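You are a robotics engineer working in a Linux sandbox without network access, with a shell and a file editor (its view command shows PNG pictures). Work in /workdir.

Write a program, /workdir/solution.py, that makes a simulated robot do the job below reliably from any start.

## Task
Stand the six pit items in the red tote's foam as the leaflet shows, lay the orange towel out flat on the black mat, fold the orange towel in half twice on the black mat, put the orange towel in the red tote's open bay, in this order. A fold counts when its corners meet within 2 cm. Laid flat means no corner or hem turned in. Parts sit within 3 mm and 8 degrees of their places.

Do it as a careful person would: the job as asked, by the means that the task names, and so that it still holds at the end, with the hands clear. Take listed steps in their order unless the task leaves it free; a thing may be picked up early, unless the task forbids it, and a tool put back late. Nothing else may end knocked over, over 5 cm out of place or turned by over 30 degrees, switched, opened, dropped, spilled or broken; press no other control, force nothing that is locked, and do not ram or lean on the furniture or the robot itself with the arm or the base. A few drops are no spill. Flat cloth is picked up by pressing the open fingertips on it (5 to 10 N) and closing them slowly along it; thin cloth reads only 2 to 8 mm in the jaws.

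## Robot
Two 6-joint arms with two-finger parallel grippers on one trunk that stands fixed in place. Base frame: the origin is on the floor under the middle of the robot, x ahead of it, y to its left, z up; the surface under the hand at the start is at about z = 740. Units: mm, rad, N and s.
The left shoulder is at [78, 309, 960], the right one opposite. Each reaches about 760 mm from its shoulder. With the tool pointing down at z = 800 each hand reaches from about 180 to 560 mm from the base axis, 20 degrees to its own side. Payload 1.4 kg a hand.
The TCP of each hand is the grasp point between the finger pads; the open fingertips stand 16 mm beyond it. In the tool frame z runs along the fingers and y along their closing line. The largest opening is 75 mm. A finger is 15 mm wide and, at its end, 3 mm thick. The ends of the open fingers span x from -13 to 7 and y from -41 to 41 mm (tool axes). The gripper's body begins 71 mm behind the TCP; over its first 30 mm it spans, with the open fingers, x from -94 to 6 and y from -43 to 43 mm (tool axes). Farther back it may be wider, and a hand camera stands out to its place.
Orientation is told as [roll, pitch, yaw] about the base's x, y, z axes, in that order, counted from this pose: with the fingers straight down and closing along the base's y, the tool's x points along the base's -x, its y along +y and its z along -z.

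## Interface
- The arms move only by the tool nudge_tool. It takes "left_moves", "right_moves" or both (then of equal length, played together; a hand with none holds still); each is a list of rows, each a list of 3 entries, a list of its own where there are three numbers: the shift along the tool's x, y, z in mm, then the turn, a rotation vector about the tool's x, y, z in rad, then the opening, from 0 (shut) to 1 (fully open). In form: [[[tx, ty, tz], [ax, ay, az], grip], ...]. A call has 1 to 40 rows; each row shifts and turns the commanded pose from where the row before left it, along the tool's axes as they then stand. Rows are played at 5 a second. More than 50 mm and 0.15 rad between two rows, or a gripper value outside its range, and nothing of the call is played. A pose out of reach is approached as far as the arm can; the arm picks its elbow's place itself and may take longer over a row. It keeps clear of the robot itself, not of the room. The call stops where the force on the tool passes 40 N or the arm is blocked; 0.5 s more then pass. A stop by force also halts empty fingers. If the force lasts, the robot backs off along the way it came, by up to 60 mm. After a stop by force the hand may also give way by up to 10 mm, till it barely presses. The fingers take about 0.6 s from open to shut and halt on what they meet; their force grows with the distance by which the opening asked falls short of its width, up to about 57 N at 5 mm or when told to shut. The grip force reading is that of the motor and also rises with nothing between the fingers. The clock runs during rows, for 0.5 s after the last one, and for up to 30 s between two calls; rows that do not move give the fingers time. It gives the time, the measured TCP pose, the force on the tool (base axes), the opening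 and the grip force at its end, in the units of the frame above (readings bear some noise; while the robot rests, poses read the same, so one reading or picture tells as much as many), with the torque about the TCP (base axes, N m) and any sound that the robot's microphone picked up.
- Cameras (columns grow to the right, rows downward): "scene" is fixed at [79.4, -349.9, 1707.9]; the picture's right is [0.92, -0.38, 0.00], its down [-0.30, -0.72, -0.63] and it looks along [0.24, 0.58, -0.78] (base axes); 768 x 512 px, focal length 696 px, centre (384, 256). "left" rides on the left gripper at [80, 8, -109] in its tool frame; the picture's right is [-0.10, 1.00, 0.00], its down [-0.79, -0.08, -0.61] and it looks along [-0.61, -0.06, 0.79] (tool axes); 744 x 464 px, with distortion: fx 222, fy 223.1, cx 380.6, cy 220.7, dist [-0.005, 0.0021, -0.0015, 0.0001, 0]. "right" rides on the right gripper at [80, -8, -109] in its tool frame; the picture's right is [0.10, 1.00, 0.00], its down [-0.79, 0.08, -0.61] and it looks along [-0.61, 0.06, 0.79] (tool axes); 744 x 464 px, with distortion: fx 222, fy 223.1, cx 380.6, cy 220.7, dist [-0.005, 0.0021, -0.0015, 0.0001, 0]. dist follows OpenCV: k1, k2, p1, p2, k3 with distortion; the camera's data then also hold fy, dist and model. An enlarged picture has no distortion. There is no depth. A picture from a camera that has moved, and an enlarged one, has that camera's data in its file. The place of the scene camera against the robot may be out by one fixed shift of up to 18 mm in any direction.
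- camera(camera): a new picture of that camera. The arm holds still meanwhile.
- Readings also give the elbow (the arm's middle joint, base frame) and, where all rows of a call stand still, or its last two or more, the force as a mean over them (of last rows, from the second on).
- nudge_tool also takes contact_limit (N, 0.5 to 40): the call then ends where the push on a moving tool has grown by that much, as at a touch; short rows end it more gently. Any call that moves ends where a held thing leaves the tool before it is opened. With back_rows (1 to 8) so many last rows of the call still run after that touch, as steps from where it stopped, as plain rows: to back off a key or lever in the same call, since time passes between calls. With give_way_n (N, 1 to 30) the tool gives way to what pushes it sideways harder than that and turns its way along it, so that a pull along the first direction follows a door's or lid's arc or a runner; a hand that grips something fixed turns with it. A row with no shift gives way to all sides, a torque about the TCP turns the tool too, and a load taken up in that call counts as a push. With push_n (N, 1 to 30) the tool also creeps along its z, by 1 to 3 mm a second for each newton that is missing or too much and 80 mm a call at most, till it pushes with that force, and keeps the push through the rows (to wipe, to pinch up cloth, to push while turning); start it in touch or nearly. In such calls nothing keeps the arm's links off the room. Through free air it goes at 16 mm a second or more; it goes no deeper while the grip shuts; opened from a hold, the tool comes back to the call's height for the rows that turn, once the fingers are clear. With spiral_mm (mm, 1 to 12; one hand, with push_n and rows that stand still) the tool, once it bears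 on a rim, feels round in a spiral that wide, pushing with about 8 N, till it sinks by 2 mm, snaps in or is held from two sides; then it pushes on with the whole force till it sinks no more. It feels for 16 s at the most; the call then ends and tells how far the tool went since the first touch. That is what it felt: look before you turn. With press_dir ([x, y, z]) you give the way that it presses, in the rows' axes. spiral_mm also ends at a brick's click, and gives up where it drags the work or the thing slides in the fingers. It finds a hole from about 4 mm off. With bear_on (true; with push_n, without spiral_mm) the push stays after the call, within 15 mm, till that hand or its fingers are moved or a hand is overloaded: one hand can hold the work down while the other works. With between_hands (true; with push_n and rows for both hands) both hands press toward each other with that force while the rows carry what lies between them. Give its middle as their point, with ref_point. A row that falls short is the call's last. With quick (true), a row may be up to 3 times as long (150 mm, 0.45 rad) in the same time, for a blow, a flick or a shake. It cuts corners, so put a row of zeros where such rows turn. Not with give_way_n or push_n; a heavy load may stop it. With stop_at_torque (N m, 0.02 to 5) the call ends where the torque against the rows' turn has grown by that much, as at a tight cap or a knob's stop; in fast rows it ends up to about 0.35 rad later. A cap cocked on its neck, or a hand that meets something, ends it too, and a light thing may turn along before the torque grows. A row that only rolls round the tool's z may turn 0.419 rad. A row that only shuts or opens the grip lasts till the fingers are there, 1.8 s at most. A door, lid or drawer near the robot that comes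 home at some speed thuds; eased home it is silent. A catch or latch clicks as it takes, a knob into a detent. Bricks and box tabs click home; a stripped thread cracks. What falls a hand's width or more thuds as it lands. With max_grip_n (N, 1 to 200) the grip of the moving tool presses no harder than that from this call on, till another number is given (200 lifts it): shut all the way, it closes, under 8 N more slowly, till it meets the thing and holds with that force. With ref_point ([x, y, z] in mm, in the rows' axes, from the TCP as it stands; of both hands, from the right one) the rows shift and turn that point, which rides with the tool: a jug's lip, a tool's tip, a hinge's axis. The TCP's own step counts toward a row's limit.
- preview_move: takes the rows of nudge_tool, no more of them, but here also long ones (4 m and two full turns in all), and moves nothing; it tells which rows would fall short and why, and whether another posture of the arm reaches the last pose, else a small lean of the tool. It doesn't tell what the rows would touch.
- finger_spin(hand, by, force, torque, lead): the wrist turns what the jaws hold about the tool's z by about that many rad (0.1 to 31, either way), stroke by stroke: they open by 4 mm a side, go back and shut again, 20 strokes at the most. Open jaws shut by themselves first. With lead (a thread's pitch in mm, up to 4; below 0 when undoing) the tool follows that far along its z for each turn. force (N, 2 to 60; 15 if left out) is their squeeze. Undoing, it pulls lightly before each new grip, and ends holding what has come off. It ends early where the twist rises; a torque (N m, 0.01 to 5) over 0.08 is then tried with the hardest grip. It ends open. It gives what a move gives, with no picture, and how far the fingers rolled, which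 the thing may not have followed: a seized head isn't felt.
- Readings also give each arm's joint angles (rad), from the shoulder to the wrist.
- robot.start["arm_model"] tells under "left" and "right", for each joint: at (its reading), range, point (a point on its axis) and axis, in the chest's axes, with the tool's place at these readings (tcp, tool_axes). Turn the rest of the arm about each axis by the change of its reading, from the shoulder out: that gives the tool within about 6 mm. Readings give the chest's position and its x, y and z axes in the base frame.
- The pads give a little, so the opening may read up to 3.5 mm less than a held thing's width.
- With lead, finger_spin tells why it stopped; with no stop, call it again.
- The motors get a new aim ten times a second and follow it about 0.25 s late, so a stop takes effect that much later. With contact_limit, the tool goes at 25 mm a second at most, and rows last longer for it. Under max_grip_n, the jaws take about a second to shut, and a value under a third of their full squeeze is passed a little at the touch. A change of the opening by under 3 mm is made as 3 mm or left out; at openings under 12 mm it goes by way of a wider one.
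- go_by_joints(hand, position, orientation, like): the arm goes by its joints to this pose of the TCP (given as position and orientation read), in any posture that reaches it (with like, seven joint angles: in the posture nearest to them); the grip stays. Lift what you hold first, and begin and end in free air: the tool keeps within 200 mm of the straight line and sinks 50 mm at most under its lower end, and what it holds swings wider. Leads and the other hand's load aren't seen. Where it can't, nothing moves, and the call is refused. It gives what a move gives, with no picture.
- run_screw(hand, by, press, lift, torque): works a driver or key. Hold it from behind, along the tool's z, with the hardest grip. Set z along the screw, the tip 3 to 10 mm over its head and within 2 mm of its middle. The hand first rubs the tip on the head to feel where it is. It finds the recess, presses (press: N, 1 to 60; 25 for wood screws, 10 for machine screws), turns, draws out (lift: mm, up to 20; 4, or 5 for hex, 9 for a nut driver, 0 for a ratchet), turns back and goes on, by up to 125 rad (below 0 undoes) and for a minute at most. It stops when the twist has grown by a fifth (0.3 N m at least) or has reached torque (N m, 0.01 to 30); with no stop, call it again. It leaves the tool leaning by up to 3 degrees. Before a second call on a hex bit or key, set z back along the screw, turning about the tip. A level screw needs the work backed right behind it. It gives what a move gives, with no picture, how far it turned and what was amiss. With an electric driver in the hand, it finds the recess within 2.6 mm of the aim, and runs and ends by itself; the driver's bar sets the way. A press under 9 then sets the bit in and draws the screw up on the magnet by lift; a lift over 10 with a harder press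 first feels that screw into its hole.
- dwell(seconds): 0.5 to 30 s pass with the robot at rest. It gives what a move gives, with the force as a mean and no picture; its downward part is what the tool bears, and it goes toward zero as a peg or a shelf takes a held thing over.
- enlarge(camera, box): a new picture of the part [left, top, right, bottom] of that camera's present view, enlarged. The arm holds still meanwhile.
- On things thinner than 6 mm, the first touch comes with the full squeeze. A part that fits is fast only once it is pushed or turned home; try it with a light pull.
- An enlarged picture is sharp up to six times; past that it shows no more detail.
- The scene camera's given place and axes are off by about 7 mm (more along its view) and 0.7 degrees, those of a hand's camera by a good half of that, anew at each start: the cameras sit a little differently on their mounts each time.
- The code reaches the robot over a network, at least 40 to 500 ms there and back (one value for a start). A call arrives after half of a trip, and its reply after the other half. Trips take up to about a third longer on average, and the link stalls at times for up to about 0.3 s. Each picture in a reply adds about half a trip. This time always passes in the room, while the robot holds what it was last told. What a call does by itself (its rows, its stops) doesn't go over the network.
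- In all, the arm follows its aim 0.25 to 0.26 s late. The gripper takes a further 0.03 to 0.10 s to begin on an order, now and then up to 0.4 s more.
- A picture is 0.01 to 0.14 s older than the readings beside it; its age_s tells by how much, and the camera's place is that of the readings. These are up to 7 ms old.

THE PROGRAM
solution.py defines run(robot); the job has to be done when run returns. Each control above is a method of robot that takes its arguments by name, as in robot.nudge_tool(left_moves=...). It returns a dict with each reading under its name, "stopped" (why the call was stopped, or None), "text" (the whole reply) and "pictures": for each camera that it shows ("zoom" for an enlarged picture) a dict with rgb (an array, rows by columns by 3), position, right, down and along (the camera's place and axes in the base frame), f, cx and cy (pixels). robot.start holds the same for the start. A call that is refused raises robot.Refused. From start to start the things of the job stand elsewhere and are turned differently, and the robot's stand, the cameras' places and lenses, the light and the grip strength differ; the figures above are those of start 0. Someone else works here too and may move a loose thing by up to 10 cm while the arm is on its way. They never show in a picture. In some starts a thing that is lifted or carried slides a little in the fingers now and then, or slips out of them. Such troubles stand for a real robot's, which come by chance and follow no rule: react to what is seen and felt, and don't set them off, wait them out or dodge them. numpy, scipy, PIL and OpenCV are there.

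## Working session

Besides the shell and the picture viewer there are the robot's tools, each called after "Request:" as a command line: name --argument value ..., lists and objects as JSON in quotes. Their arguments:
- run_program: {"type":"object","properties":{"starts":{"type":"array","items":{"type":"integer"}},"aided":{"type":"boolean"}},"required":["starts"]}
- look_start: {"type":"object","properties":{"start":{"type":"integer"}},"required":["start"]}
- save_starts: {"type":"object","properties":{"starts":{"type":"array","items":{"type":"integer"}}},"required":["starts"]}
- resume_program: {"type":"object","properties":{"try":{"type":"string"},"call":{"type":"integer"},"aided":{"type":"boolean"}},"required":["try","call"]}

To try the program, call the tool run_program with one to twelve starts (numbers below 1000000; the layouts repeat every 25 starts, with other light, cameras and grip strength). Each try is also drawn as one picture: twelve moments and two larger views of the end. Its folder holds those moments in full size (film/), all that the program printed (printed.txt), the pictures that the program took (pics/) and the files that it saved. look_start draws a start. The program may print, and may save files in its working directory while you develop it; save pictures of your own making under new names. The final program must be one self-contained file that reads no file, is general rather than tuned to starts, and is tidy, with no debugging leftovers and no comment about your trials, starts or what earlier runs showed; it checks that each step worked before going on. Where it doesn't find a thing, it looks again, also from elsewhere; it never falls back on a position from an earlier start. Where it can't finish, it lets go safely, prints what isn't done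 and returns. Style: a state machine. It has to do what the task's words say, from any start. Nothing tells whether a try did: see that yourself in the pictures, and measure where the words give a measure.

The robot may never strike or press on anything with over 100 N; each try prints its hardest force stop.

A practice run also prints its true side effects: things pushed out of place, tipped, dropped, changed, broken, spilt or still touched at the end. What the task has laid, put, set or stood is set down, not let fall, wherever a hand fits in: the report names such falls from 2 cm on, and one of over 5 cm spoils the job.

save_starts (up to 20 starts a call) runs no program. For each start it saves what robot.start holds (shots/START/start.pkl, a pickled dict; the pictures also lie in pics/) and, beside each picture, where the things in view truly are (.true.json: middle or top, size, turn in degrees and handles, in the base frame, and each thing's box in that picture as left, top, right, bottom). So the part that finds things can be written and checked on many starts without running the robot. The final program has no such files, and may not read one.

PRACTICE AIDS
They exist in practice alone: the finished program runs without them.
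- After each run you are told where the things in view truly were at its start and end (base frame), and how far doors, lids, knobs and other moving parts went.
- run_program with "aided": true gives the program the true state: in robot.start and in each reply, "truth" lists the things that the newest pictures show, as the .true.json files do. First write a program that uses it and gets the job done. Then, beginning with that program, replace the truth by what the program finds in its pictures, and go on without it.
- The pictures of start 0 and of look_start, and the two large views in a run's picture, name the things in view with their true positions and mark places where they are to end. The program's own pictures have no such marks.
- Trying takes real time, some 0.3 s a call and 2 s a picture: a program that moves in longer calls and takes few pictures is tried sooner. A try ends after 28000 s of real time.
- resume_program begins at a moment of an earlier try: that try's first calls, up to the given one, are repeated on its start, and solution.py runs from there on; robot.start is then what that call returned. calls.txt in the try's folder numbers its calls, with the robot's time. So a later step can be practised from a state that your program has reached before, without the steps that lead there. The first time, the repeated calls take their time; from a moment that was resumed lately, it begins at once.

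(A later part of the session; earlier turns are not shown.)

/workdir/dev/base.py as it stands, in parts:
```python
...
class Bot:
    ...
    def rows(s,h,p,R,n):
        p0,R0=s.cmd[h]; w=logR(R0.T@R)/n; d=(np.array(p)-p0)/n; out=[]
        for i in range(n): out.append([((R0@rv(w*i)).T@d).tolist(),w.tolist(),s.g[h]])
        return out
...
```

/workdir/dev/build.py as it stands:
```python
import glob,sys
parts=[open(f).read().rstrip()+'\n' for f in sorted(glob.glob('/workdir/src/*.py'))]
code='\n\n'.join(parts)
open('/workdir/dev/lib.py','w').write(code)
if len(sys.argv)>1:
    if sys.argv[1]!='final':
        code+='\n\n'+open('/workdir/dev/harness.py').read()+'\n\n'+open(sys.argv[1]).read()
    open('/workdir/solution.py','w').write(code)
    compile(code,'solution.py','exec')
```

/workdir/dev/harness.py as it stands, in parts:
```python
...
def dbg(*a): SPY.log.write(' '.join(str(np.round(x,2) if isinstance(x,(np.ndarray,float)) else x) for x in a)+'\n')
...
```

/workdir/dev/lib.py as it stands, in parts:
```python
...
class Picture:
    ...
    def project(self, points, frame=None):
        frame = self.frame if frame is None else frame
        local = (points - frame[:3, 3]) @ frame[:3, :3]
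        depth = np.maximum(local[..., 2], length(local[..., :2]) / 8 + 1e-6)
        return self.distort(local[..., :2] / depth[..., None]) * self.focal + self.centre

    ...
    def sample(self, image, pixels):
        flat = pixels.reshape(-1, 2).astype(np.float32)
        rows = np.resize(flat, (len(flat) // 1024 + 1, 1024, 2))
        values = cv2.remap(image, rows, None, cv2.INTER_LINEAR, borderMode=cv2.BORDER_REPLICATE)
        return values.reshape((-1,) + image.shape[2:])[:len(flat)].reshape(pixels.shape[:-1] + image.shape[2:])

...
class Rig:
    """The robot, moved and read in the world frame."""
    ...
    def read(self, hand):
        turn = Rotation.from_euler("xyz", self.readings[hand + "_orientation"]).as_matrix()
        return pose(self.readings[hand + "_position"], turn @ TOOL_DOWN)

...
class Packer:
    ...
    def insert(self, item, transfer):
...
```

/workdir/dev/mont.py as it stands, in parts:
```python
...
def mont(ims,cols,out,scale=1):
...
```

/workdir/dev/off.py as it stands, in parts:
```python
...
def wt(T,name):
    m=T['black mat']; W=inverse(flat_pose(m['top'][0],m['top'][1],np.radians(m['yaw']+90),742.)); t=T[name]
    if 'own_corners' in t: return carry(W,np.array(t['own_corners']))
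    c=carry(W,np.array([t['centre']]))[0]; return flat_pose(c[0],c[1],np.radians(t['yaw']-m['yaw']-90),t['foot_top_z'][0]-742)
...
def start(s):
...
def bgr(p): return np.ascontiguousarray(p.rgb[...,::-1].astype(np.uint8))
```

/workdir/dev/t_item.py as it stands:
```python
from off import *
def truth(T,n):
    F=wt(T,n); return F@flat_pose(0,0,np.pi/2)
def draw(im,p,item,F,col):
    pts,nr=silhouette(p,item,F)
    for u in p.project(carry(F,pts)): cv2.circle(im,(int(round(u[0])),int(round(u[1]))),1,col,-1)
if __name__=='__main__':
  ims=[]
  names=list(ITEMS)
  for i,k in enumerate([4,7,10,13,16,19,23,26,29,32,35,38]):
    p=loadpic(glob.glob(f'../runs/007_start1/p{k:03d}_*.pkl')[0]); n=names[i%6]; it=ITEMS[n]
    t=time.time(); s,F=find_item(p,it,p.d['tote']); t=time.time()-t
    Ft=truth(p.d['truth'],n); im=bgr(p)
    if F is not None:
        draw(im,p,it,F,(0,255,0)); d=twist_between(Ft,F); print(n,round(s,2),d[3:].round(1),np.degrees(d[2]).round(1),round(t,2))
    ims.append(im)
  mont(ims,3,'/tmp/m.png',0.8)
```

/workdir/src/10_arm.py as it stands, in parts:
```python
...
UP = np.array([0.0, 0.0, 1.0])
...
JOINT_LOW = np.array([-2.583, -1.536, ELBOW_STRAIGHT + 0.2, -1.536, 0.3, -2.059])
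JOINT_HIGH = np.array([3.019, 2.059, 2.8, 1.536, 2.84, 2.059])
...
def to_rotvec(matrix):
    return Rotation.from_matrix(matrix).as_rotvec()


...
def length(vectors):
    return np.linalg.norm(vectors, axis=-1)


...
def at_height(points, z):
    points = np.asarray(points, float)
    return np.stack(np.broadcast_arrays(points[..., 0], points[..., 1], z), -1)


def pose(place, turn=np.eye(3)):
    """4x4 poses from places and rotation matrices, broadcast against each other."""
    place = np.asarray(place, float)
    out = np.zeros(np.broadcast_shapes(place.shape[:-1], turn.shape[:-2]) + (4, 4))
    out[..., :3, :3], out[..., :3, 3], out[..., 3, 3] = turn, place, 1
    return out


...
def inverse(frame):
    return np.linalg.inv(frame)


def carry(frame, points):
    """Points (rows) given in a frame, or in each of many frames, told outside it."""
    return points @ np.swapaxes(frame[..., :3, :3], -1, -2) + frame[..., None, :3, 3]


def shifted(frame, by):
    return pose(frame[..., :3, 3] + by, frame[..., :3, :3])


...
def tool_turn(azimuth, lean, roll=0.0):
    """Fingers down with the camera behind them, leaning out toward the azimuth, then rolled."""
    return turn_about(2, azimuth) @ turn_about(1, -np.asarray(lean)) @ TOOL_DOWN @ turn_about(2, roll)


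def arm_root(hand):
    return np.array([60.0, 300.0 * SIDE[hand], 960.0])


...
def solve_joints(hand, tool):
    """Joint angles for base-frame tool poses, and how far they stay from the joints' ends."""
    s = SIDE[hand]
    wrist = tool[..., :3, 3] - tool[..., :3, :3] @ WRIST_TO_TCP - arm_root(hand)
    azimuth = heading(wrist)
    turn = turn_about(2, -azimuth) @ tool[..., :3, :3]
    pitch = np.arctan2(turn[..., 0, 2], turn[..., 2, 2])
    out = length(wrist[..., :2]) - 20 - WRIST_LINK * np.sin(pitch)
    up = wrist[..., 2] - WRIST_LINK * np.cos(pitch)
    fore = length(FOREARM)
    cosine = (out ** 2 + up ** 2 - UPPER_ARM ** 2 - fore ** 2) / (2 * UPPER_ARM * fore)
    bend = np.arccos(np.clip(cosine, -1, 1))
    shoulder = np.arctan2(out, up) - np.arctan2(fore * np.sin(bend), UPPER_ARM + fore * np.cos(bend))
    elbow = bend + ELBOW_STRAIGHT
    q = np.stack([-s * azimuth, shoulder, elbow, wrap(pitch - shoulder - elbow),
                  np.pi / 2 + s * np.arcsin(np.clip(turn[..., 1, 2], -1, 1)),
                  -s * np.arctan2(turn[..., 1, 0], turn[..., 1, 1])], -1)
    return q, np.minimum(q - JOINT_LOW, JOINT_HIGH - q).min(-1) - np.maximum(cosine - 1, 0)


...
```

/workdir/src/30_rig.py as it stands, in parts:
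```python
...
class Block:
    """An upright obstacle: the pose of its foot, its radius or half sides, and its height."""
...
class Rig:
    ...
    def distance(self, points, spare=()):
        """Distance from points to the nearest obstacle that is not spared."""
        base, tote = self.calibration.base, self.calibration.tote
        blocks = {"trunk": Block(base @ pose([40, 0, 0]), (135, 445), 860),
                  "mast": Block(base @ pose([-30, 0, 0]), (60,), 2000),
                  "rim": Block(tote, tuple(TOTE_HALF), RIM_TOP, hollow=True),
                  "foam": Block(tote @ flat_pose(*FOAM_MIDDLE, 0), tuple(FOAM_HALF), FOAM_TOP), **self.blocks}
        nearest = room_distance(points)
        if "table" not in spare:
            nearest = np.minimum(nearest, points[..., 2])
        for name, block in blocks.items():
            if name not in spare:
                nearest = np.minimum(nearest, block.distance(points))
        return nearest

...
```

View /tmp/m.png

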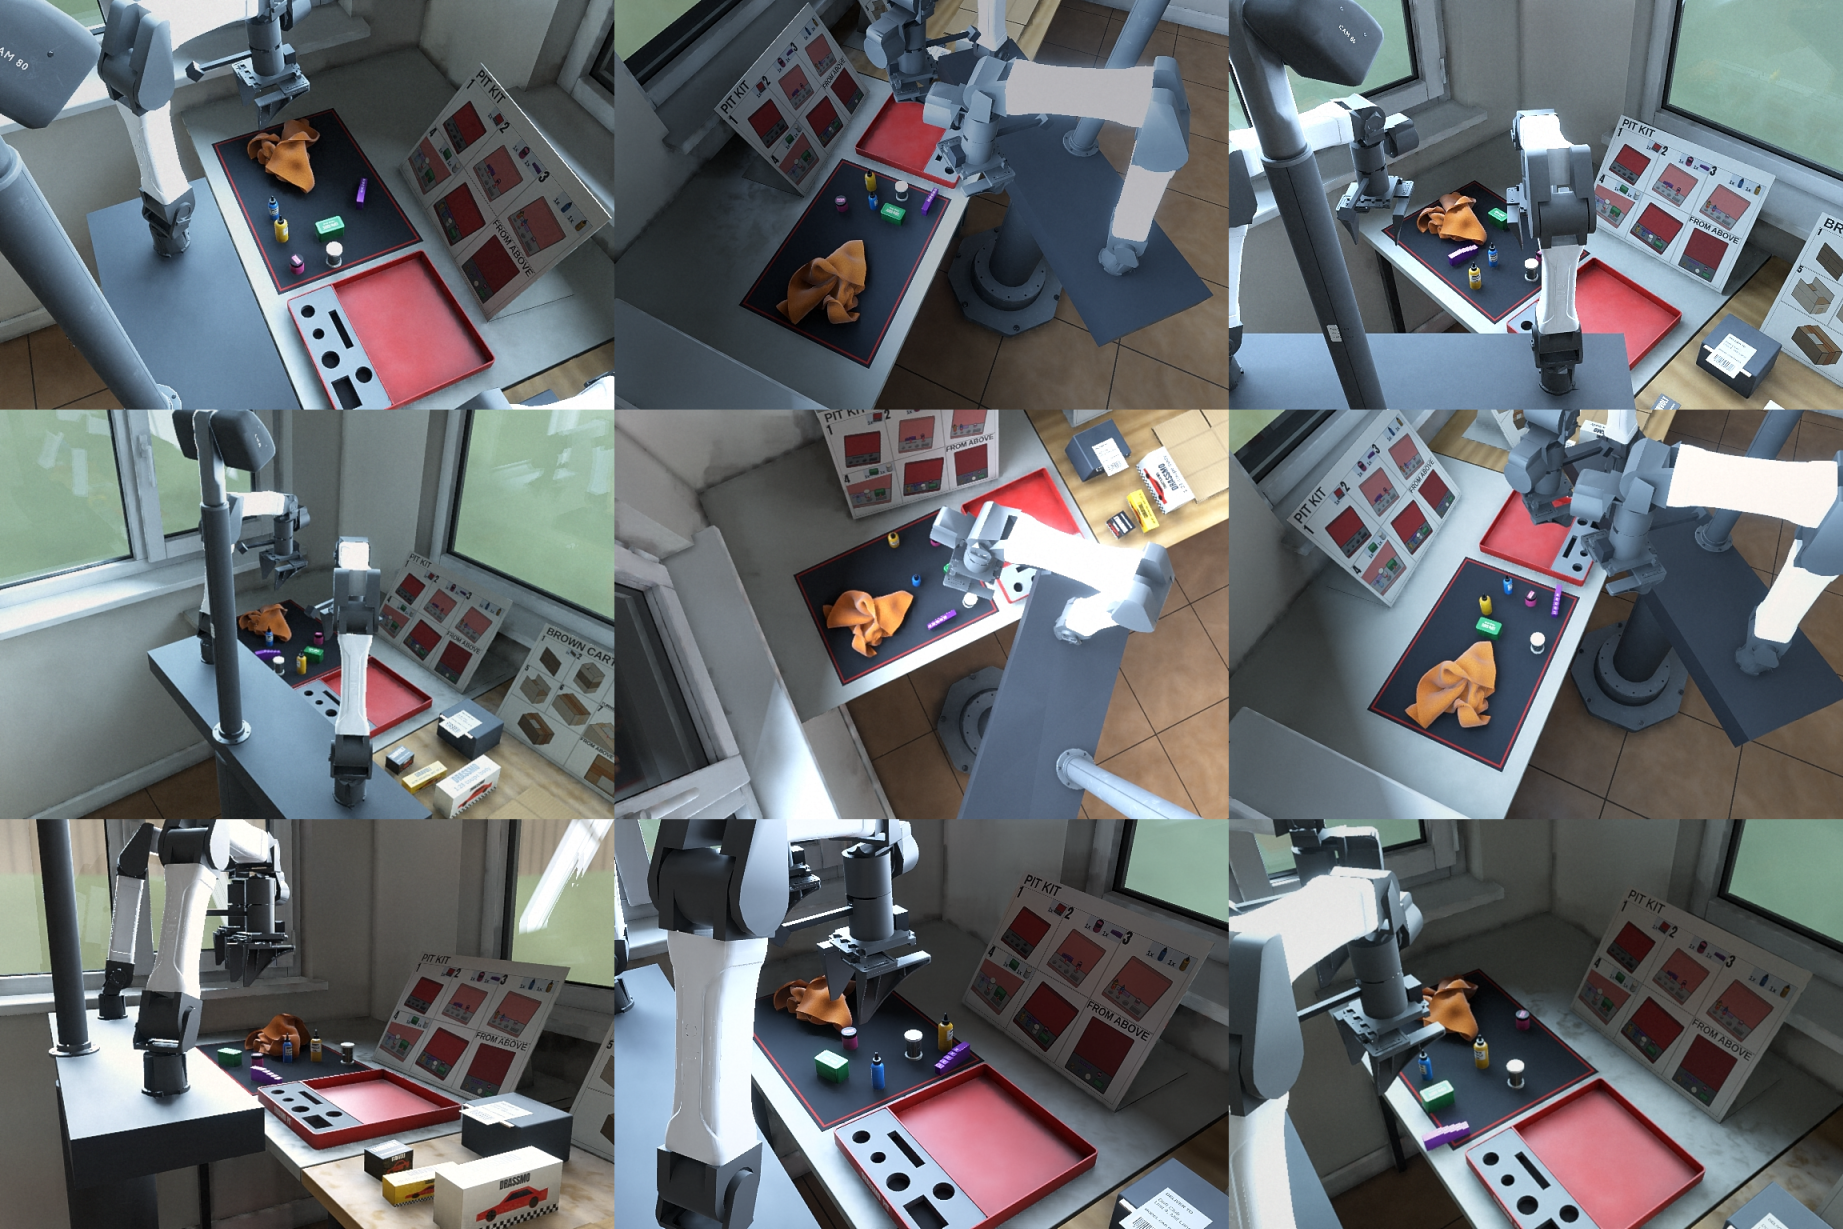

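```bash
cd /workdir; cat > dev/e4.py <<'EOF'
@harness
def run(robot):
    rig=Rig(robot); h='right'
    def prev(way):
        cur=rig.read(h); rows=[]
        for g in way:
            st=inverse(cur)@g; rows.append([st[:3,3].tolist(),to_rotvec(st[:3,:3]).tolist(),40/75]); cur=g
        r=robot.r.preview_move(right_moves=rows); return r['text']
    for y,az in((-226,np.pi/4),(-364,np.pi/4),(-364,-np.pi/4),(-226,0)):
        for x in(240,220,200,180,160,143):
            T=pose([x,y,786],tool_turn(az,0)); dbg(x,y,az,prev([shifted(T,120*UP),shifted(T,60*UP),T]))
    for x,y,z in((152,-419,798),(114,-457,796),(67,-504,786),(180,-447,798)):
        T=pose([x,y,z],tool_turn(-1.,0)); dbg(x,y,prev([shifted(T,120*UP),shifted(T,60*UP),T]))
EOF
python3 dev/build.py dev/e4.py
```

```text
(no output)
```

Request:
run_program --starts '[6]' --aided true

```text
start 6: the program ran to its end; ended at 4 s after 28 calls; force stops 0; side effects: none; picture: runs/009_start6/film.png
truly, at the start (base frame, mm): yellow oil bottle middle [468.0, -137.0, 781.0], turned 44.0 degrees; blue cleaner bottle middle [479.0, -77.0, 778.0], turned -105.0 degrees; clear wheel tube middle [402.0, -82.0, 766.0], turned -17.0 degrees; green battery tin middle [443.0, -27.0, 759.0], turned -45.0 degrees; purple step gauge middle [341.0, -36.0, 756.0], turned 45.0 degrees; pink grease pot middle [556.0, -104.0, 759.0], turned -19.0 degrees; orange towel middle [626.0, 98.0, 767.0], its own corners [[593.0, 181.0, 745.0], [589.0, 35.0, 745.0], [568.0, 129.0, 765.0], [761.0, 102.0, 750.0]], 22% lying open; black mat top [562.0, 18.0, 742.0], turned -135.0 degrees; red tote's open bay top [312.0, -284.0, 744.0], turned -135.0 degrees; red tote middle [279.0, -251.0, 754.0], turned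 -135.0 degrees; pit kit leaflet middle [575.0, -389.0, 873.0], turned -131.0 degrees; shipping label middle [144.0, -504.0, 815.0], turned -135.0 degrees
truly, at the end (base frame, mm): yellow oil bottle middle [468.0, -137.0, 781.0], turned 44.0 degrees; blue cleaner bottle middle [479.0, -77.0, 778.0], turned -105.0 degrees; clear wheel tube middle [402.0, -82.0, 766.0], turned -17.0 degrees; green battery tin middle [443.0, -27.0, 759.0], turned -45.0 degrees; purple step gauge middle [341.0, -36.0, 756.0], turned 45.0 degrees; pink grease pot middle [556.0, -104.0, 759.0], turned -19.0 degrees; orange towel middle [626.0, 98.0, 767.0], its own corners [[593.0, 181.0, 745.0], [589.0, 35.0, 745.0], [568.0, 129.0, 765.0], [761.0, 102.0, 750.0]], 22% lying open; black mat top [562.0, 18.0, 742.0], turned -135.0 degrees; red tote's open bay top [312.0, -284.0, 744.0], turned -135.0 degrees; red tote middle [279.0, -251.0, 754.0], turned -135.0 degrees; pit kit leaflet middle [575.0, -389.0, 873.0], turned -131.0 degrees; shipping label middle [144.0, -504.0, 815.0], turned -135.0 degrees
real 4 s
```

```bash
cd /workdir; cut -c1-420 runs/009_start6/log.txt
```

```text
240 -226 0.79 every row is in reach
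220 -226 0.79 every row is in reach
200 -226 0.79 right hand would fall short: row 3 (row 3: the arm would meet the robot's body; short by 63.0 mm and 0.0 rad; no clear posture reaches the last pose from here; it does with the tool turned by [0.0, 0.262, 0.0] rad about the base axes)
180 -226 0.79 right hand would fall short: row 2, 3 (row 2: the arm would meet the robot's body; short by 57.0 mm and 0.0 rad; no clear posture reaches the last pose from here)
160 -226 0.79 right hand would fall short: row 1, 2, 3 (row 1: the arm would meet the robot's body; short by 18.0 mm and 0.07 rad; no clear posture reaches the last pose from here)
143 -226 0.79 right hand would fall short: row 1, 2, 3 (row 1: the arm would meet the robot's body; short by 27.0 mm and 0.105 rad; no clear posture reaches the last pose from here)
240 -364 0.79 every row is in reach
220 -364 0.79 every row is in reach
200 -364 0.79 right hand would fall short: row 3 (row 3: the arm would meet the robot's body; short by 63.0 mm and 0.0 rad; no clear posture reaches the last pose from here; it does with the tool turned by [0.0, 0.262, 0.0] rad about the base axes)
180 -364 0.79 right hand would fall short: row 2, 3 (row 2: the arm would meet the robot's body; short by 31.0 mm and 0.0 rad; no clear posture reaches the last pose from here)
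160 -364 0.79 right hand would fall short: row 1, 2, 3 (row 1: the arm would meet the robot's body; short by 25.0 mm and 0.07 rad; no clear posture reaches the last pose from here)
143 -364 0.79 right hand would fall short: row 1, 2, 3 (row 1: the arm would meet the robot's body; short by 44.0 mm and 0.122 rad; no clear posture reaches the last pose from here)
240 -364 -0.79 every row is in reach
220 -364 -0.79 every row is in reach
200 -364 -0.79 right hand would fall short: row 2, 3 (row 2: the arm would meet the robot's body; short by 30.0 mm and 0.0 rad; no clear posture reaches the last pose from here; it does with the tool turned by [0.0, 0.262, 0.0] rad about the base axes)
180 -364 -0.79 right hand would fall short: row 1, 2, 3 (row 1: the arm would meet the robot's body; short by 8.0 mm and 0.017 rad; no clear posture reaches the last pose from here)
160 -364 -0.79 right hand would fall short: row 1, 2, 3 (row 1: the arm would meet the robot's body; short by 34.0 mm and 0.087 rad; no clear posture reaches the last pose from here)
143 -364 -0.79 right hand would fall short: row 1, 2, 3 (row 1: the arm would meet the robot's body; short by 50.0 mm and 0.14 rad; no clear posture reaches the last pose from here)
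240 -226 0 every row is in reach
220 -226 0 every row is in reach
200 -226 0 every row is in reach
180 -226 0 right hand would fall short: row 2, 3 (row 2: the arm would meet the robot's body; short by 4.0 mm and 0.0 rad; another posture of the arm reaches the last pose)
160 -226 0 right hand would fall short: row 2, 3 (row 2: the arm would meet the robot's body; short by 31.0 mm and 0.0 rad; no clear posture reaches the last pose from here)
143 -226 0 right hand would fall short: row 2, 3 (row 2: the arm would meet the robot's body; short by 31.0 mm and 0.0 rad; no clear posture reaches the last pose from here)
152 -419 right hand would fall short: row 2, 3 (row 2: the arm would meet the robot's body; short by 45.0 mm and 0.0 rad; no clear posture reaches the last pose from here; it does with the tool turned by [0.262, -0.052, 0.0] rad about the base axes)
114 -457 right hand would fall short: row 2, 3 (row 2: the arm would meet the robot's body; short by 21.0 mm and 0.0 rad; no clear posture reaches the last pose from here)
67 -504 every row is in reach
180 -447 every row is in reach
```

```bash
cd /workdir/dev; cat > /tmp/a.py <<'EOF'
import sys; sys.path.insert(0,'/workdir/dev')
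from t_item import *
ims=[]
for s in range(32):
    rig,pics,T=start(s); o=''
    for n in('pit kit leaflet','label feeder','black motor box'):
        if n in T:
            F=wt(T,n); c=carry(F,at_height(np.array([[1,1],[1,-1],[-1,1],[-1,-1]])*np.array(T[n]['size'][:2])/2,0))
            o+=(f' {c[np.argsort(c[:,0])[:2],:2].round().tolist()}' if 'leaf' in n else f' {n[:5]} {c[:,1].max():.0f}')
    print(s,o)
    if s in(6,9,13,20,1,0):
        p=pics[2]; g=np.stack(np.meshgrid(np.arange(-250,400,1.5),np.arange(-100,-750,-1.5)),-1); ims.append(p.sample(bgr(p),p.project(at_height(g,-2.))).copy())
        for X in(140,165,200,250): ims[-1][:,int((X+250)/1.5)]=(0,255,0)
mont(ims,3,'/tmp/m.png')
EOF
python3 /tmp/a.py
```

```text
0  label -605 black -606
1 
2 
3 
4  [[185.0, -39.0], [207.0, -459.0]] label -605 black -606
5 
6  [[186.0, -76.0], [215.0, -495.0]]
7  black -606
8  label -605 black -606
9 
10  label -605 black -606
11  label -605 black -606
12 
13  black -606
14  black -606
15  label -605 black -606
16  label -605 black -606
17  label -605 black -606
18  label -605 black -606
19  label -605 black -606
20  [[172.0, -397.0], [238.0, 18.0]]
21 
22  label -605 black -606
23  label -605 black -606
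24 
25  label -605 black -606
26  label -605 black -606
27 
28 
29  label -605 black -606
30 
31  [[186.0, -76.0], [215.0, -495.0]]
```

View /tmp/m.png

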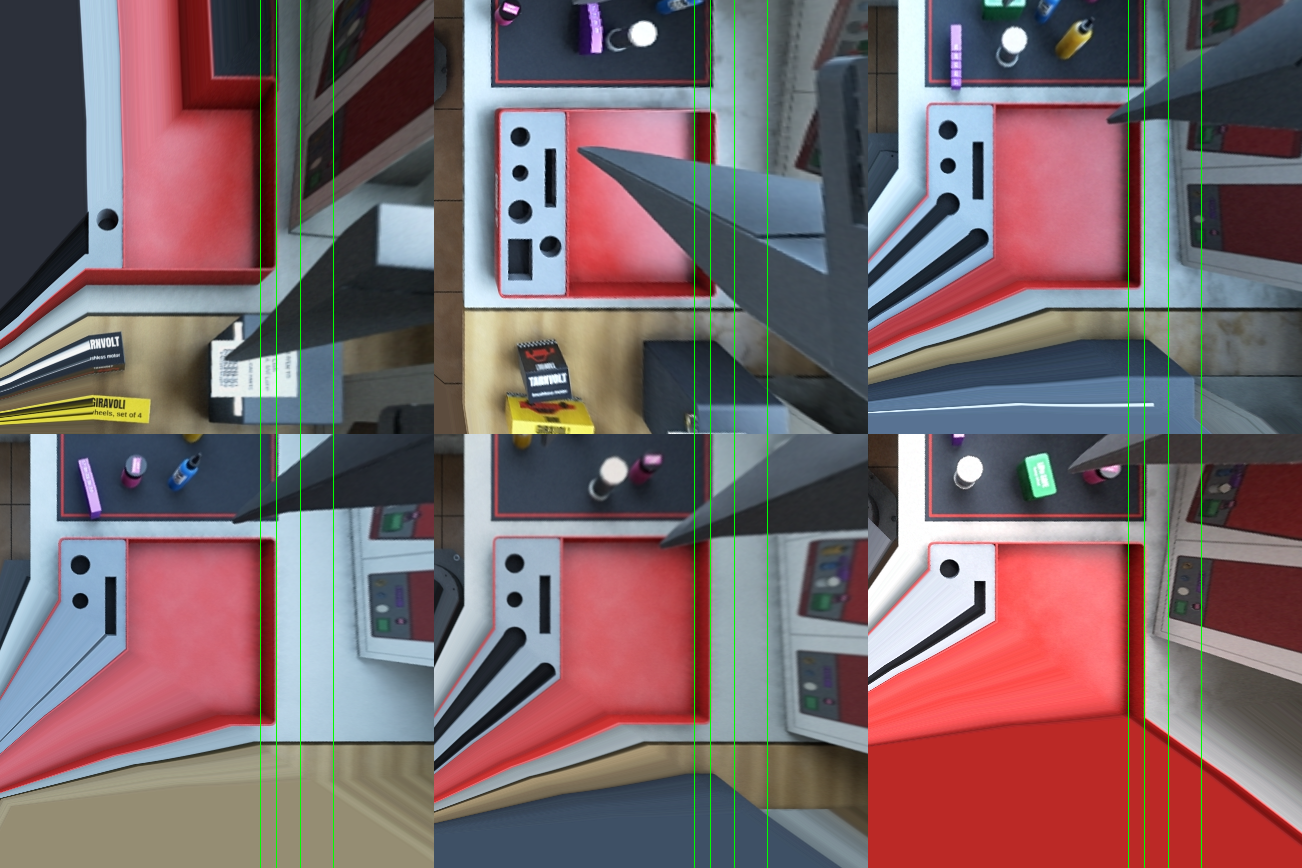

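```bash
cd /workdir; python3 - <<'EOF'
s=open('/workdir/src/30_rig.py').read()
s=s.replace('Block(base @ pose([40, 0, 0]), (135, 445), 860)','Block(base @ pose([45, 0, 0]), (132, 442), 857)')
open('/workdir/src/30_rig.py','w').write(s)
s=open('/workdir/src/10_arm.py').read()
s=s.replace('''    return q, np.minimum(q - JOINT_LOW, JOINT_HIGH - q).min(-1) - np.maximum(cosine - 1, 0)
''','''    margin = np.minimum(q - JOINT_LOW, JOINT_HIGH - q).min(-1) - np.maximum(cosine - 1, 0)
    camera_to_shoulder = length((carry(tool, np.array([[88.0, 0, -120]]))[..., 0, :] - arm_root(hand))[..., :2])
    return q, np.minimum(margin, (camera_to_shoulder - 62) / 100)
''')
open('/workdir/src/10_arm.py','w').write(s)
EOF
python3 dev/build.py dev/e3.py
```

```text
(no output)
```

Request:
run_program --starts '[1,4]' --aided true

```text
start 1: the program ran to its end; ended at 297 s after 235 calls; force stops 0; side effects: none; picture: runs/010_start1/film.png
truly, at the start (base frame, mm): yellow oil bottle middle [413.0, 93.0, 781.0], turned 48.0 degrees; blue cleaner bottle middle [525.0, 49.0, 778.0], turned -31.0 degrees; clear wheel tube middle [455.0, 0.0, 766.0], turned -134.0 degrees; green battery tin middle [492.0, 180.0, 759.0], turned -11.0 degrees; purple step gauge middle [408.0, 18.0, 756.0], turned -91.0 degrees; pink grease pot middle [289.0, 36.0, 759.0], turned -20.0 degrees; orange towel middle [433.0, 266.0, 767.0], its own corners [[349.0, 308.0, 745.0], [451.0, 195.0, 745.0], [368.0, 248.0, 761.0], [529.0, 362.0, 749.0]], 22% lying open; black mat top [435.0, 160.0, 742.0], turned -90.0 degrees; red tote's open bay top [471.0, -230.0, 744.0], turned -90.0 degrees; red tote middle [425.0, -230.0, 754.0], turned -90.0 degrees
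truly, at the end (base frame, mm): yellow oil bottle middle [306.0, -139.0, 793.0], turned 79.0 degrees; blue cleaner bottle middle [307.0, -190.0, 790.0], turned -62.0 degrees; clear wheel tube middle [306.0, -244.0, 778.0], turned -164.0 degrees; green battery tin middle [307.0, -309.0, 771.0], turned 90.0 degrees; purple step gauge middle [348.0, -197.0, 768.0], turned -90.0 degrees; pink grease pot middle [349.0, -292.0, 771.0], turned -79.0 degrees; orange towel middle [433.0, 266.0, 767.0], its own corners [[349.0, 308.0, 745.0], [451.0, 195.0, 745.0], [368.0, 250.0, 761.0], [529.0, 362.0, 749.0]], 22% lying open; black mat top [435.0, 160.0, 742.0], turned -90.0 degrees; red tote's open bay top [473.0, -231.0, 744.0], turned -90.0 degrees; red tote middle [427.0, -231.0, 754.0], turned -90.0 degrees; black motor box middle [340.0, -470.0, 758.0], turned 7.0 degrees; yellow wheel box middle [348.0, -545.0, 755.0], turned -4.0 degrees; shipping label middle [508.0, -505.0, 815.0], turned -90.0 degrees; label feeder middle [546.0, -505.0, 777.0], turned -90.0 degrees; white shell box middle [395.0, -630.0, 774.0], turned 0.0 degrees
real 279 s

start 4: the program ran to its end; ended at 248 s after 183 calls; force stops 0; side effects: none; picture: runs/010_start4/film.png
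truly, at the start (base frame, mm): yellow oil bottle middle [398.0, 262.0, 781.0], turned 93.0 degrees; blue cleaner bottle middle [275.0, 307.0, 778.0], turned -126.0 degrees; clear wheel tube middle [500.0, 234.0, 766.0], turned -123.0 degrees; green battery tin middle [432.0, 339.0, 759.0], turned 46.0 degrees; purple step gauge middle [295.0, 365.0, 756.0], turned 3.0 degrees; pink grease pot middle [347.0, 231.0, 759.0], turned -23.0 degrees; orange towel middle [374.0, 511.0, 767.0], its own corners [[292.0, 547.0, 745.0], [392.0, 441.0, 745.0], [311.0, 493.0, 765.0], [467.0, 610.0, 750.0]], 22% lying open; black mat top [385.0, 410.0, 742.0], turned -90.0 degrees; red tote's open bay top [422.0, 20.0, 744.0], turned -90.0 degrees; red tote middle [375.0, 20.0, 754.0], turned -90.0 degrees; black motor box middle [290.0, -220.0, 758.0], turned 7.0 degrees; shipping label middle [458.0, -255.0, 815.0], turned -90.0 degrees; yellow wheel box middle [298.0, -295.0, 755.0], turned -4.0 degrees; label feeder middle [496.0, -255.0, 777.0], turned -90.0 degrees; pit kit leaflet middle [677.0, 166.0, 873.0], turned -87.0 degrees
truly, at the end (base frame, mm): yellow oil bottle middle [255.0, 111.0, 793.0], turned 77.0 degrees; blue cleaner bottle middle [256.0, 61.0, 790.0], turned -171.0 degrees; clear wheel tube middle [255.0, 7.0, 778.0], turned -168.0 degrees; pink grease pot middle [296.0, -40.0, 771.0], turned -112.0 degrees; orange towel middle [374.0, 511.0, 767.0], its own corners [[292.0, 547.0, 745.0], [392.0, 441.0, 745.0], [311.0, 493.0, 765.0], [467.0, 610.0, 750.0]], 22% lying open; red tote's open bay top [422.0, 20.0, 744.0], turned -90.0 degrees; red tote middle [375.0, 20.0, 754.0], turned -90.0 degrees; black motor box middle [290.0, -220.0, 758.0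], turned 7.0 degrees; white shell box middle [345.0, -380.0, 774.0], turned 0.0 degrees; yellow wheel box middle [298.0, -295.0, 755.0], turned -4.0 degrees; brown carton left bottom flap middle [295.0, -525.0, 748.0], turned to 0.0 degrees (shut 90.0, open 0.0); brown carton front bottom flap middle [291.0, -560.0, 742.0], turned to 0.0 degrees (shut 90.0, open 0.0); shipping label middle [458.0, -255.0, 815.0], turned -90.0 degrees; brown carton left wall middle [380.0, -525.0, 748.0], turned to 2.0 degrees (shut 90.0, open 0.0); brown carton middle [380.0, -560.0, 742.0], turned -90.0 degrees; label feeder middle [496.0, -255.0, 777.0], turned -90.0 degrees
truly, parts that move: brown carton left bottom flap turns from 90 (shut) to 0 (open) degrees: 0 at the start, 0 to 0 on the way, 0 at the end; brown carton front bottom flap turns from 90 (shut) to 0 (open) degrees: 0 at the start, 0 to 0 on the way, 0 at the end; brown carton left wall turns from 90 (shut) to 0 (open) degrees: 2 at the start, 2 to 2 on the way, 2 at the end
real 242 s
```

```bash
cd /workdir; grep -v -e 'camera=' runs/010_start1/log.txt | cut -c1-220 | head -120
```

```text
     fix scene 299 0.99 d [-0.1 -0.1  0.3] [  0.6 -15.9   8.1] sd [1.7 1.2 1.9]
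     fix left 288 0.98 d [ 0.3 -1.3 -1.6] [ 1.3 -1.8 -0.7] sd [0.7 0.7 0.5]
     fix right 288 0.96 d [-2.   0.5  0.9] [ 5.9 -7.1  1.6] sd [0.8 0.6 0.6]
     fix left 291 0.99 d [ 0.2 -1.2 -1.3] [ -1.5 -14.2  -0. ] sd [0.8 0.7 0.6]
     fix right 287 0.96 d [-2.   0.5  1.7] [ 9.9 -8.7  2.2] sd [0.8 0.6 0.7]
     fix scene 299 1.00 d [-0.  -0.1 -0.6] [-14.7   0.1   6.9] sd [1.2 1.  1.8]
     fix right 288 0.96 d [-2.   0.5  1.1] [  4.6 -20.8   1.7] sd [0.9 0.7 0.8]
     fix scene 299 0.99 d [-0.  -0.1 -0.9] [-19.3   2.2   6.6] sd [1.4 1.1 1.9]
     fix left 288 0.98 d [ 0.3 -1.3 -1.5] [-6.1  1.4 -1.6] sd [0.7 0.7 0.5]
     fix left 291 0.99 d [ 0.2 -1.2 -1.3] [ -1.5 -14.2  -0. ] sd [0.8 0.7 0.6]
     fix right 287 0.96 d [-2.   0.5  1.7] [ 9.9 -8.7  2.2] sd [0.8 0.6 0.7]
     fix scene 299 1.00 d [-0.  -0.1 -0.6] [-14.7   0.1   6.9] sd [1.2 1.  1.8]
     fix left 25 1.00 d [-0. -0.  0.] [-0.  0. -0.] sd [0.7 0.7 0.5]
     fix left 133 0.97 d [-0.  0. -0.] [0.  0.1 0.1] sd [0.4 0.6 0.3]
     fix right 55 0.92 d [-0.   0.1  0. ] [0.4 0.1 0.3] sd [0.6 0.5 0.6]
     fix right 111 0.97 d [ 0.  0. -0.] [ 0.1 -0.1  0.2] sd [0.4 0.4 0.5]
PLAN pink grease pot right lean -0.04 w 28 True [ -88.22 -451.18   12.  ] 0.31
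  [5] nudge_tool lx7 p[206.0, 383.6, 999.2] F[0.0, 0.8, -0.3] w75.0 g0.1  t=11.6 real=2.8  
  [6] nudge_tool rx9 p[284.5, 39.9, 812.9] F[-1.3, -2.5, 0.7] w75.0 g0.1  t=14.0 real=1.4  
     fix right 62 1.00 d [-0.3  0.  -0.1] [ 1.7 -2.2 -0.1] sd [0.6 0.9 1.6]
     fix right 0 0.00 d [0. 0. 0.] [0. 0. 0.] sd [0.7 1.  1.6]
  seen [-146.75 -124.51    0.02] (array([-146., -124.,   17.]), -20.0, 0)
  [9] nudge_tool rx1 p[284.6, 39.9, 812.9] F[-1.8, -3.3, 0.6] w44.0 g0.0  t=16.4 real=0.6  
  [10] nudge_tool rx3 p[285.7, 44.7, 804.2] F[-1.6, -3.2, 0.3] w44.0 g0.0  t=17.6 real=0.5  
  [11] nudge_tool rx2 p[284.4, 48.4, 803.2] F[1.1, -1.0, 2.1] w44.0 g0.1  t=18.6 real=0.8  
  [12] nudge_tool rx2 p[283.1, 46.9, 799.8] F[-0.2, -1.5, 0.1] w44.0 g0.0  t=19.6 real=0.4  
  [13] nudge_tool rx2 p[281.8, 44.4, 797.6] F[1.4, 1.1, -0.6] w44.0 g0.0  t=20.6 real=0.4  
  [14] nudge_tool rx2 p[282.1, 43.0, 798.5] F[-1.2, -2.7, -0.3] w44.0 g0.1  t=21.6 real=0.4  
  [15] nudge_tool rx6 p[286.7, 49.7, 779.6] F[1.6, 0.9, 1.2] w44.0 g0.3 contact_limit=12 t=23.3 real=0.7  
  [16] nudge_tool rx2 p[283.4, 45.2, 771.3] F[0.1, 0.4, 0.7] w44.0 g0.2  t=24.3 real=0.7  
  [17] nudge_tool rx3 p[282.8, 44.7, 770.1] F[-0.2, -0.5, 0.8] w27.8 g4.2 max_grip_n=35 t=25.7 real=0.6  
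  [18] nudge_tool rx1 p[282.9, 44.7, 770.1] F[-0.6, -0.8, 0.9] w27.0 g29.6  t=26.6 real=0.5  
  [19] nudge_tool rx3 p[280.6, 41.3, 804.7] F[0.2, 0.6, -1.5] w27.0 g29.6  t=27.8 real=0.7  
  [20] nudge_tool rx10 p[352.6, -286.8, 835.5] F[3.2, -0.5, -1.4] w27.0 g29.2  t=30.4 real=1.5  
     fix right 255 0.98 d [0.4 0.1 0.2] [ 3.8  2.7 -1. ] sd [0.5 0.5 0.3]
  [22] nudge_tool rx3 p[350.5, -287.9, 808.6] F[0.5, 0.0, 1.3] w27.0 g29.3  t=31.8 real=0.8  
     fix right 223 0.91 d [0.1 0.  0. ] [0.3 0.6 0.4] sd [0.4 0.4 0.2]
     fix right 39 0.89 d [-0. -0.  0.] [0.  0.1 0.1] sd [0.4 0.4 0.2]
   inhand pink grease pot 39 1.0 [ 0.2  -1.15  0.02] [0.01 0.06 0.18] tilt 1.75 [ -85.56 -449.03   57.08] (array([ -85., -448.,   56.]), -79.0, 1)
  [25] nudge_tool rx2 p[347.0, -289.2, 800.1] F[-0.3, -0.3, 1.3] w27.0 g29.2  t=33.2 real=0.7  
  [26] nudge_tool rx2 p[346.0, -290.4, 797.5] F[-1.8, 1.0, 0.6] w27.0 g29.0  t=34.2 real=0.6  
  [27] nudge_tool rx2 p[347.7, -290.5, 797.7] F[-4.3, 0.0, -0.9] w27.0 g29.3  t=35.1 real=0.6  
  [28] nudge_tool rx2 p[348.9, -290.4, 798.5] F[-0.7, 0.5, 0.4] w27.0 g28.9  t=36.1 real=0.6  
     fix right 218 0.90 d [ 0. -0. -0.] [ 0.3  0.2 -0.1] sd [0.3 0.4 0.2]
     fix right 39 0.91 d [-0. -0.  0.] [-0.   0.1  0.1] sd [0.4 0.4 0.2]
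   inhand pink grease pot 39 1.0 [0.04 0.01 0.02] [ 0.04  0.02 -0.06] tilt 0.05 [ -87.17 -451.31   47.29] (array([ -87., -450.,   47.]), -80.0, 1)
  [31] nudge_tool rx2 p[349.6, -290.3, 797.0] F[0.1, 0.7, 0.9] w27.0 g29.4  t=37.5 real=0.7  
  [32] nudge_tool rx2 p[349.2, -290.4, 795.1] F[0.0, -0.3, 0.1] w27.0 g28.7  t=38.5 real=0.6  
  [33] nudge_tool rx2 p[347.0, -290.5, 793.8] F[0.2, 0.4, 0.3] w27.0 g29.5  t=39.5 real=0.6  
  [34] nudge_tool rx2 p[347.3, -290.6, 793.8] F[-0.1, 0.3, 0.4] w27.0 g28.9  t=40.5 real=0.6  
  [35] nudge_tool rx2 p[347.0, -290.5, 793.9] F[0.2, 0.1, 0.8] w27.0 g29.4  t=41.5 real=0.6  
   miss [-0.71 -0.26 13.19]
  [36] nudge_tool rx8 p[349.1, -289.8, 780.6] F[-1.3, 0.4, 5.9] w27.0 g29.2 contact_limit=8 t=43.6 real=1.7  
   after [ 1.46  0.42 -0.1 ]
     fix right 181 0.80 d [ 0.1  0.1 -0. ] [-0.4 -0.8  0.9] sd [0.3 0.3 0.2]
     fix right 22 0.76 d [-0.  0. -0.] [-0.1 -0.   0. ] sd [0.3 0.3 0.2]
   inhand pink grease pot 25 0.68 [-0.26 -6.15 -0.01] [-2.84  0.24  2.16] tilt 6.29 [ -84.54 -451.13   28.03] (array([ -87., -450.,   30.]), -79.0, 1)
  [39] nudge_tool rx2 p[348.3, -289.9, 781.7] F[-0.9, 0.1, 0.4] w36.2 g0.1  t=45.9 real=1.1  
  [40] nudge_tool rx8 p[342.6, -289.8, 852.4] F[0.6, 1.1, -1.5] w36.2 g0.0  t=48.0 real=0.9  
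     fix right 249 0.97 d [-0.  -0.1  0. ] [ 0.4 -0.3 -1.1] sd [0.4 0.4 0.3]
DONE pink grease pot (array([ -88., -450.,   29.]), -79.0, 0) [ -88.28 -451.13   29.5 ] (array([ -10., -390.,   12.]), -90.0, 0)
PLAN purple step gauge right lean 7.5 w 14 True [ -88.28 -356.13   12.  ] 0.07
  [42] nudge_tool rx14 p[406.0, 34.5, 810.7] F[-2.8, -3.1, -0.3] w75.0 g0.0  t=52.1 real=1.9  
     fix right 54 1.00 d [-0.3 -0.  -0.2] [ 0.  -1.  -0.1] sd [1.1 0.4 0.3]
     fix right 0 0.00 d [0. 0. 0.] [0. 0. 0.] sd [1.1 0.5 0.4]
  seen [ -26.97 -142.17    0.12] (array([ -27., -142.,   14.]), -91.0, 0)
PLAN purple step gauge right lean -0.01 w 14 True [ -88.29 -356.13   12.  ] 0.04
  [45] nudge_tool rx11 p[402.1, 19.3, 807.7] F[-2.9, -2.3, 0.9] w75.0 g0.1  t=59.2 real=2.4  
     fix right 67 1.00 d [0.2 0.2 0.4] [-0.7  1.6 -0.1] sd [1.1 0.4 0.3]
     fix right 0 0.00 d [0. 0. 0.] [0. 0. 0.] sd [1.1 0.5 0.4]
  seen [ -26.57 -142.18    0.19] (array([ -27., -142.,   14.]), -91.0, 0)
  [48] nudge_tool rx1 p[402.7, 18.9, 804.8] F[-0.2, -0.3, 0.2] w30.1 g0.1  t=64.6 real=1.6  
  [49] nudge_tool rx2 p[407.1, 17.9, 801.8] F[-2.6, -1.8, 0.9] w30.1 g0.0  t=65.5 real=4.3  
  [50] nudge_tool rx2 p[404.6, 15.4, 794.3] F[0.5, 1.5, 0.1] w30.1 g0.1  t=66.5 real=0.5  
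  [51] nudge_tool rx5 p[405.5, 15.8, 775.2] F[-4.3, -4.8, 1.0] w30.1 g0.1 contact_limit=12 t=68.1 real=0.7  
  [52] nudge_tool rx2 p[405.7, 15.6, 772.2] F[-1.3, -1.3, 1.2] w30.1 g0.1  t=69.1 real=0.5  
  [53] nudge_tool rx3 p[404.6, 14.4, 770.0] F[0.1, -0.2, 0.5] w14.1 g5.6 max_grip_n=35 t=70.5 real=0.8  
  [54] nudge_tool rx1 p[404.4, 14.1, 770.0] F[-2.1, -3.8, 0.3] w13.8 g32.4  t=71.4 real=1.2  
  [55] nudge_tool rx4 p[401.5, 10.9, 800.9] F[-0.1, 0.2, -1.2] w13.8 g32.5  t=72.8 real=1.1  
  [56] nudge_tool rx8 p[347.6, -199.2, 845.8] F[-0.2, 0.1, 0.2] w13.8 g32.3  t=75.5 real=2.4  
     fix right 162 1.00 d [-0.1 -0.  -0. ] [ 1.  -0.6  0.6] sd [0.5 0.4 0.3]
  [58] nudge_tool rx3 p[346.1, -198.9, 807.9] F[1.6, 0.4, 0.0] w13.8 g32.3  t=76.9 real=1.0  
     fix right 152 1.00 d [-0.   0.  -0.1] [ 0.4 -0.7 -0.3] sd [0.4 0.3 0.3]
     fix right 77 0.96 d [-0.  0. -0.] [ 0.  -0.1 -0. ] sd [0.4 0.3 0.3]
   inhand purple step gauge 28 0.8 [-0.27 -0.2  -0.  ] [ 0.04  0.06 -0.28] tilt 0.33 [ -87.13 -354.83   53.29] (array([ -87., -354.,   53.]), -90.0, 0)
  [61] nudge_tool rx2 p[345.2, -200.4, 799.7] F[-0.3, -0.2, 0.9] w13.8 g32.5  t=78.3 real=0.9  
     fix right 140 0.96 d [0.  0.  0.1] [-0.1  0.5 -0. ] sd [0.3 0.3 0.2]
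     fix right 72 1.00 d [0. 0. 0.] [ 0.   0.1 -0. ] sd [0.3 0.3 0.3]
   inhand purple step gauge 34 1.0 [ 0.08  0.84 -0.01] [ 0.25 -0.14 -0.7 ] tilt 0.45 [ -88.22 -355.82   45.9 ] (array([ -88., -354.,   45.]), -90.0, 0)
  [64] nudge_tool rx2 p[344.9, -200.6, 794.5] F[-0.5, 0.6, 0.7] w13.8 g32.2  t=79.7 real=0.8  
   miss [-0.22  0.24 14.33]
  [65] nudge_tool rx8 p[345.6, -201.1, 780.5] F[-0.8, 1.3, 6.2] w13.8 g32.2 contact_limit=8 t=81.9 real=2.0  
   after [ 0.57 -0.23  0.49]
     fix right 123 0.90 d [-0. -0.  0.] [-0.1  0.2  0.4] sd [0.3 0.3 0.2]
     fix right 57 1.00 d [0. 0. 0.] [0. 0. 0.] sd [0.3 0.3 0.3]
   inhand purple step gauge 27 0.84 [-0.03  2.67 -0.18] [-3.94  0.22  1.79] tilt 3.11 [ -88.09 -352.3    25.52] (array([ -88., -355.,   27.]), -90.0, 0)
  [68] nudge_tool rx2 p[344.8, -201.3, 781.3] F[-1.4, -0.2, 1.1] w21.8 g0.1  t=84.1 real=1.2  
  [69] nudge_tool rx8 p[341.3, -204.1, 851.6] F[0.1, 0.5, -1.0] w21.8 g0.1  t=86.3 real=0.9  
     fix right 165 1.00 d [-0.  -0.1  0.1] [ 0.5 -0.2 -0.1] sd [0.4 0.4 0.3]
DONE purple step gauge (array([ -88., -356.,   26.]), -90.0, 0) [ -88.33 -356.13   26.5 ] (array([ -10., -390.,   12.]), -90.0, 0)
PLAN blue cleaner bottle left lean 22.53 w 21 True [-130.32 -349.11   12.  ] 0.21
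  [71] nudge_tool lx15 p[525.1, 54.8, 839.1] F[-7.9, 4.9, 0.1] w75.0 g0.1  t=90.7 real=1.6  
     fix left 110 0.96 d [ 0.8  0.8 -0.2] [ -1.    3.1 -11.7] sd [0.8 0.5 0.6]
     fix left 23 1.00 d [-0. -0.  0.] [-0.  0.  0.] sd [0.8 0.4 0.6]
  seen [  91.16 -111.48   -0.43] (array([  90., -111.,   36.]), -31.0, 0)
  [74] nudge_tool lx1 p[525.3, 54.6, 839.5] F[-4.2, 2.4, 0.6] w37.0 g0.1  t=92.8 real=0.5  
  [75] nudge_tool lx3 p[528.3, 49.8, 830.2] F[-3.7, 2.2, 0.4] w37.0 g0.0  t=94.0 real=0.5  
  [76] nudge_tool lx2 p[529.7, 46.1, 830.5] F[0.4, 0.9, 1.8] w37.0 g0.0  t=95.0 real=0.4  
  [77] nudge_tool lx2 p[525.7, 48.5, 821.3] F[1.8, -0.4, 0.8] w37.0 g0.1  t=95.9 real=0.4  
  [78] nudge_tool lx2 p[526.1, 47.8, 824.5] F[0.8, -0.5, -0.2] w37.0 g0.0  t=96.9 real=0.7  
  [79] nudge_tool lx2 p[526.7, 47.2, 824.5] F[-1.7, 0.5, -1.4] w37.0 g0.2  t=97.9 real=0.4  
  [80] nudge_tool lx8 p[529.7, 45.6, 795.2] F[1.1, -0.9, 0.7] w37.0 g0.0 contact_limit=12 t=100.1 real=0.8  
  [81] nudge_tool lx2 p[527.7, 47.7, 786.2] F[-0.3, 0.6, 2.4] w37.0 g0.1  t=101.0 real=0.4  
  [82] nudge_tool lx3 p[526.5, 47.2, 784.5] F[-2.2, 1.4, 1.2] w20.6 g3.7 max_grip_n=35 t=102.4 real=0.9  
  [83] nudge_tool lx1 p[526.3, 46.8, 784.4] F[-1.9, 1.8, 0.6] w19.8 g28.8  t=103.2 real=0.4  
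  [84] nudge_tool lx3 p[520.7, 49.9, 812.6] F[2.6, -1.0, -1.4] w19.8 g29.0  t=104.4 real=0.7  
  [85] nudge_tool rx17 p[218.1, -385.9, 1000.7] F[1.7, 0.0, 1.5] w21.8 g0.1  t=108.4 real=2.2  
  [86] nudge_tool lx10 p[306.7, -188.7, 859.4] F[-3.3, 4.4, -0.1] w19.8 g32.9  t=112.0 real=1.9  
     fix left 137 0.97 d [ 0.3 -0.1  0. ] [-0.  -0.3 -1. ] sd [0.3 0.4 0.5]
  [88] nudge_tool lx3 p[306.1, -190.5, 831.9] F[1.9, -3.7, 1.2] w19.8 g32.6  t=113.3 real=0.7  
```

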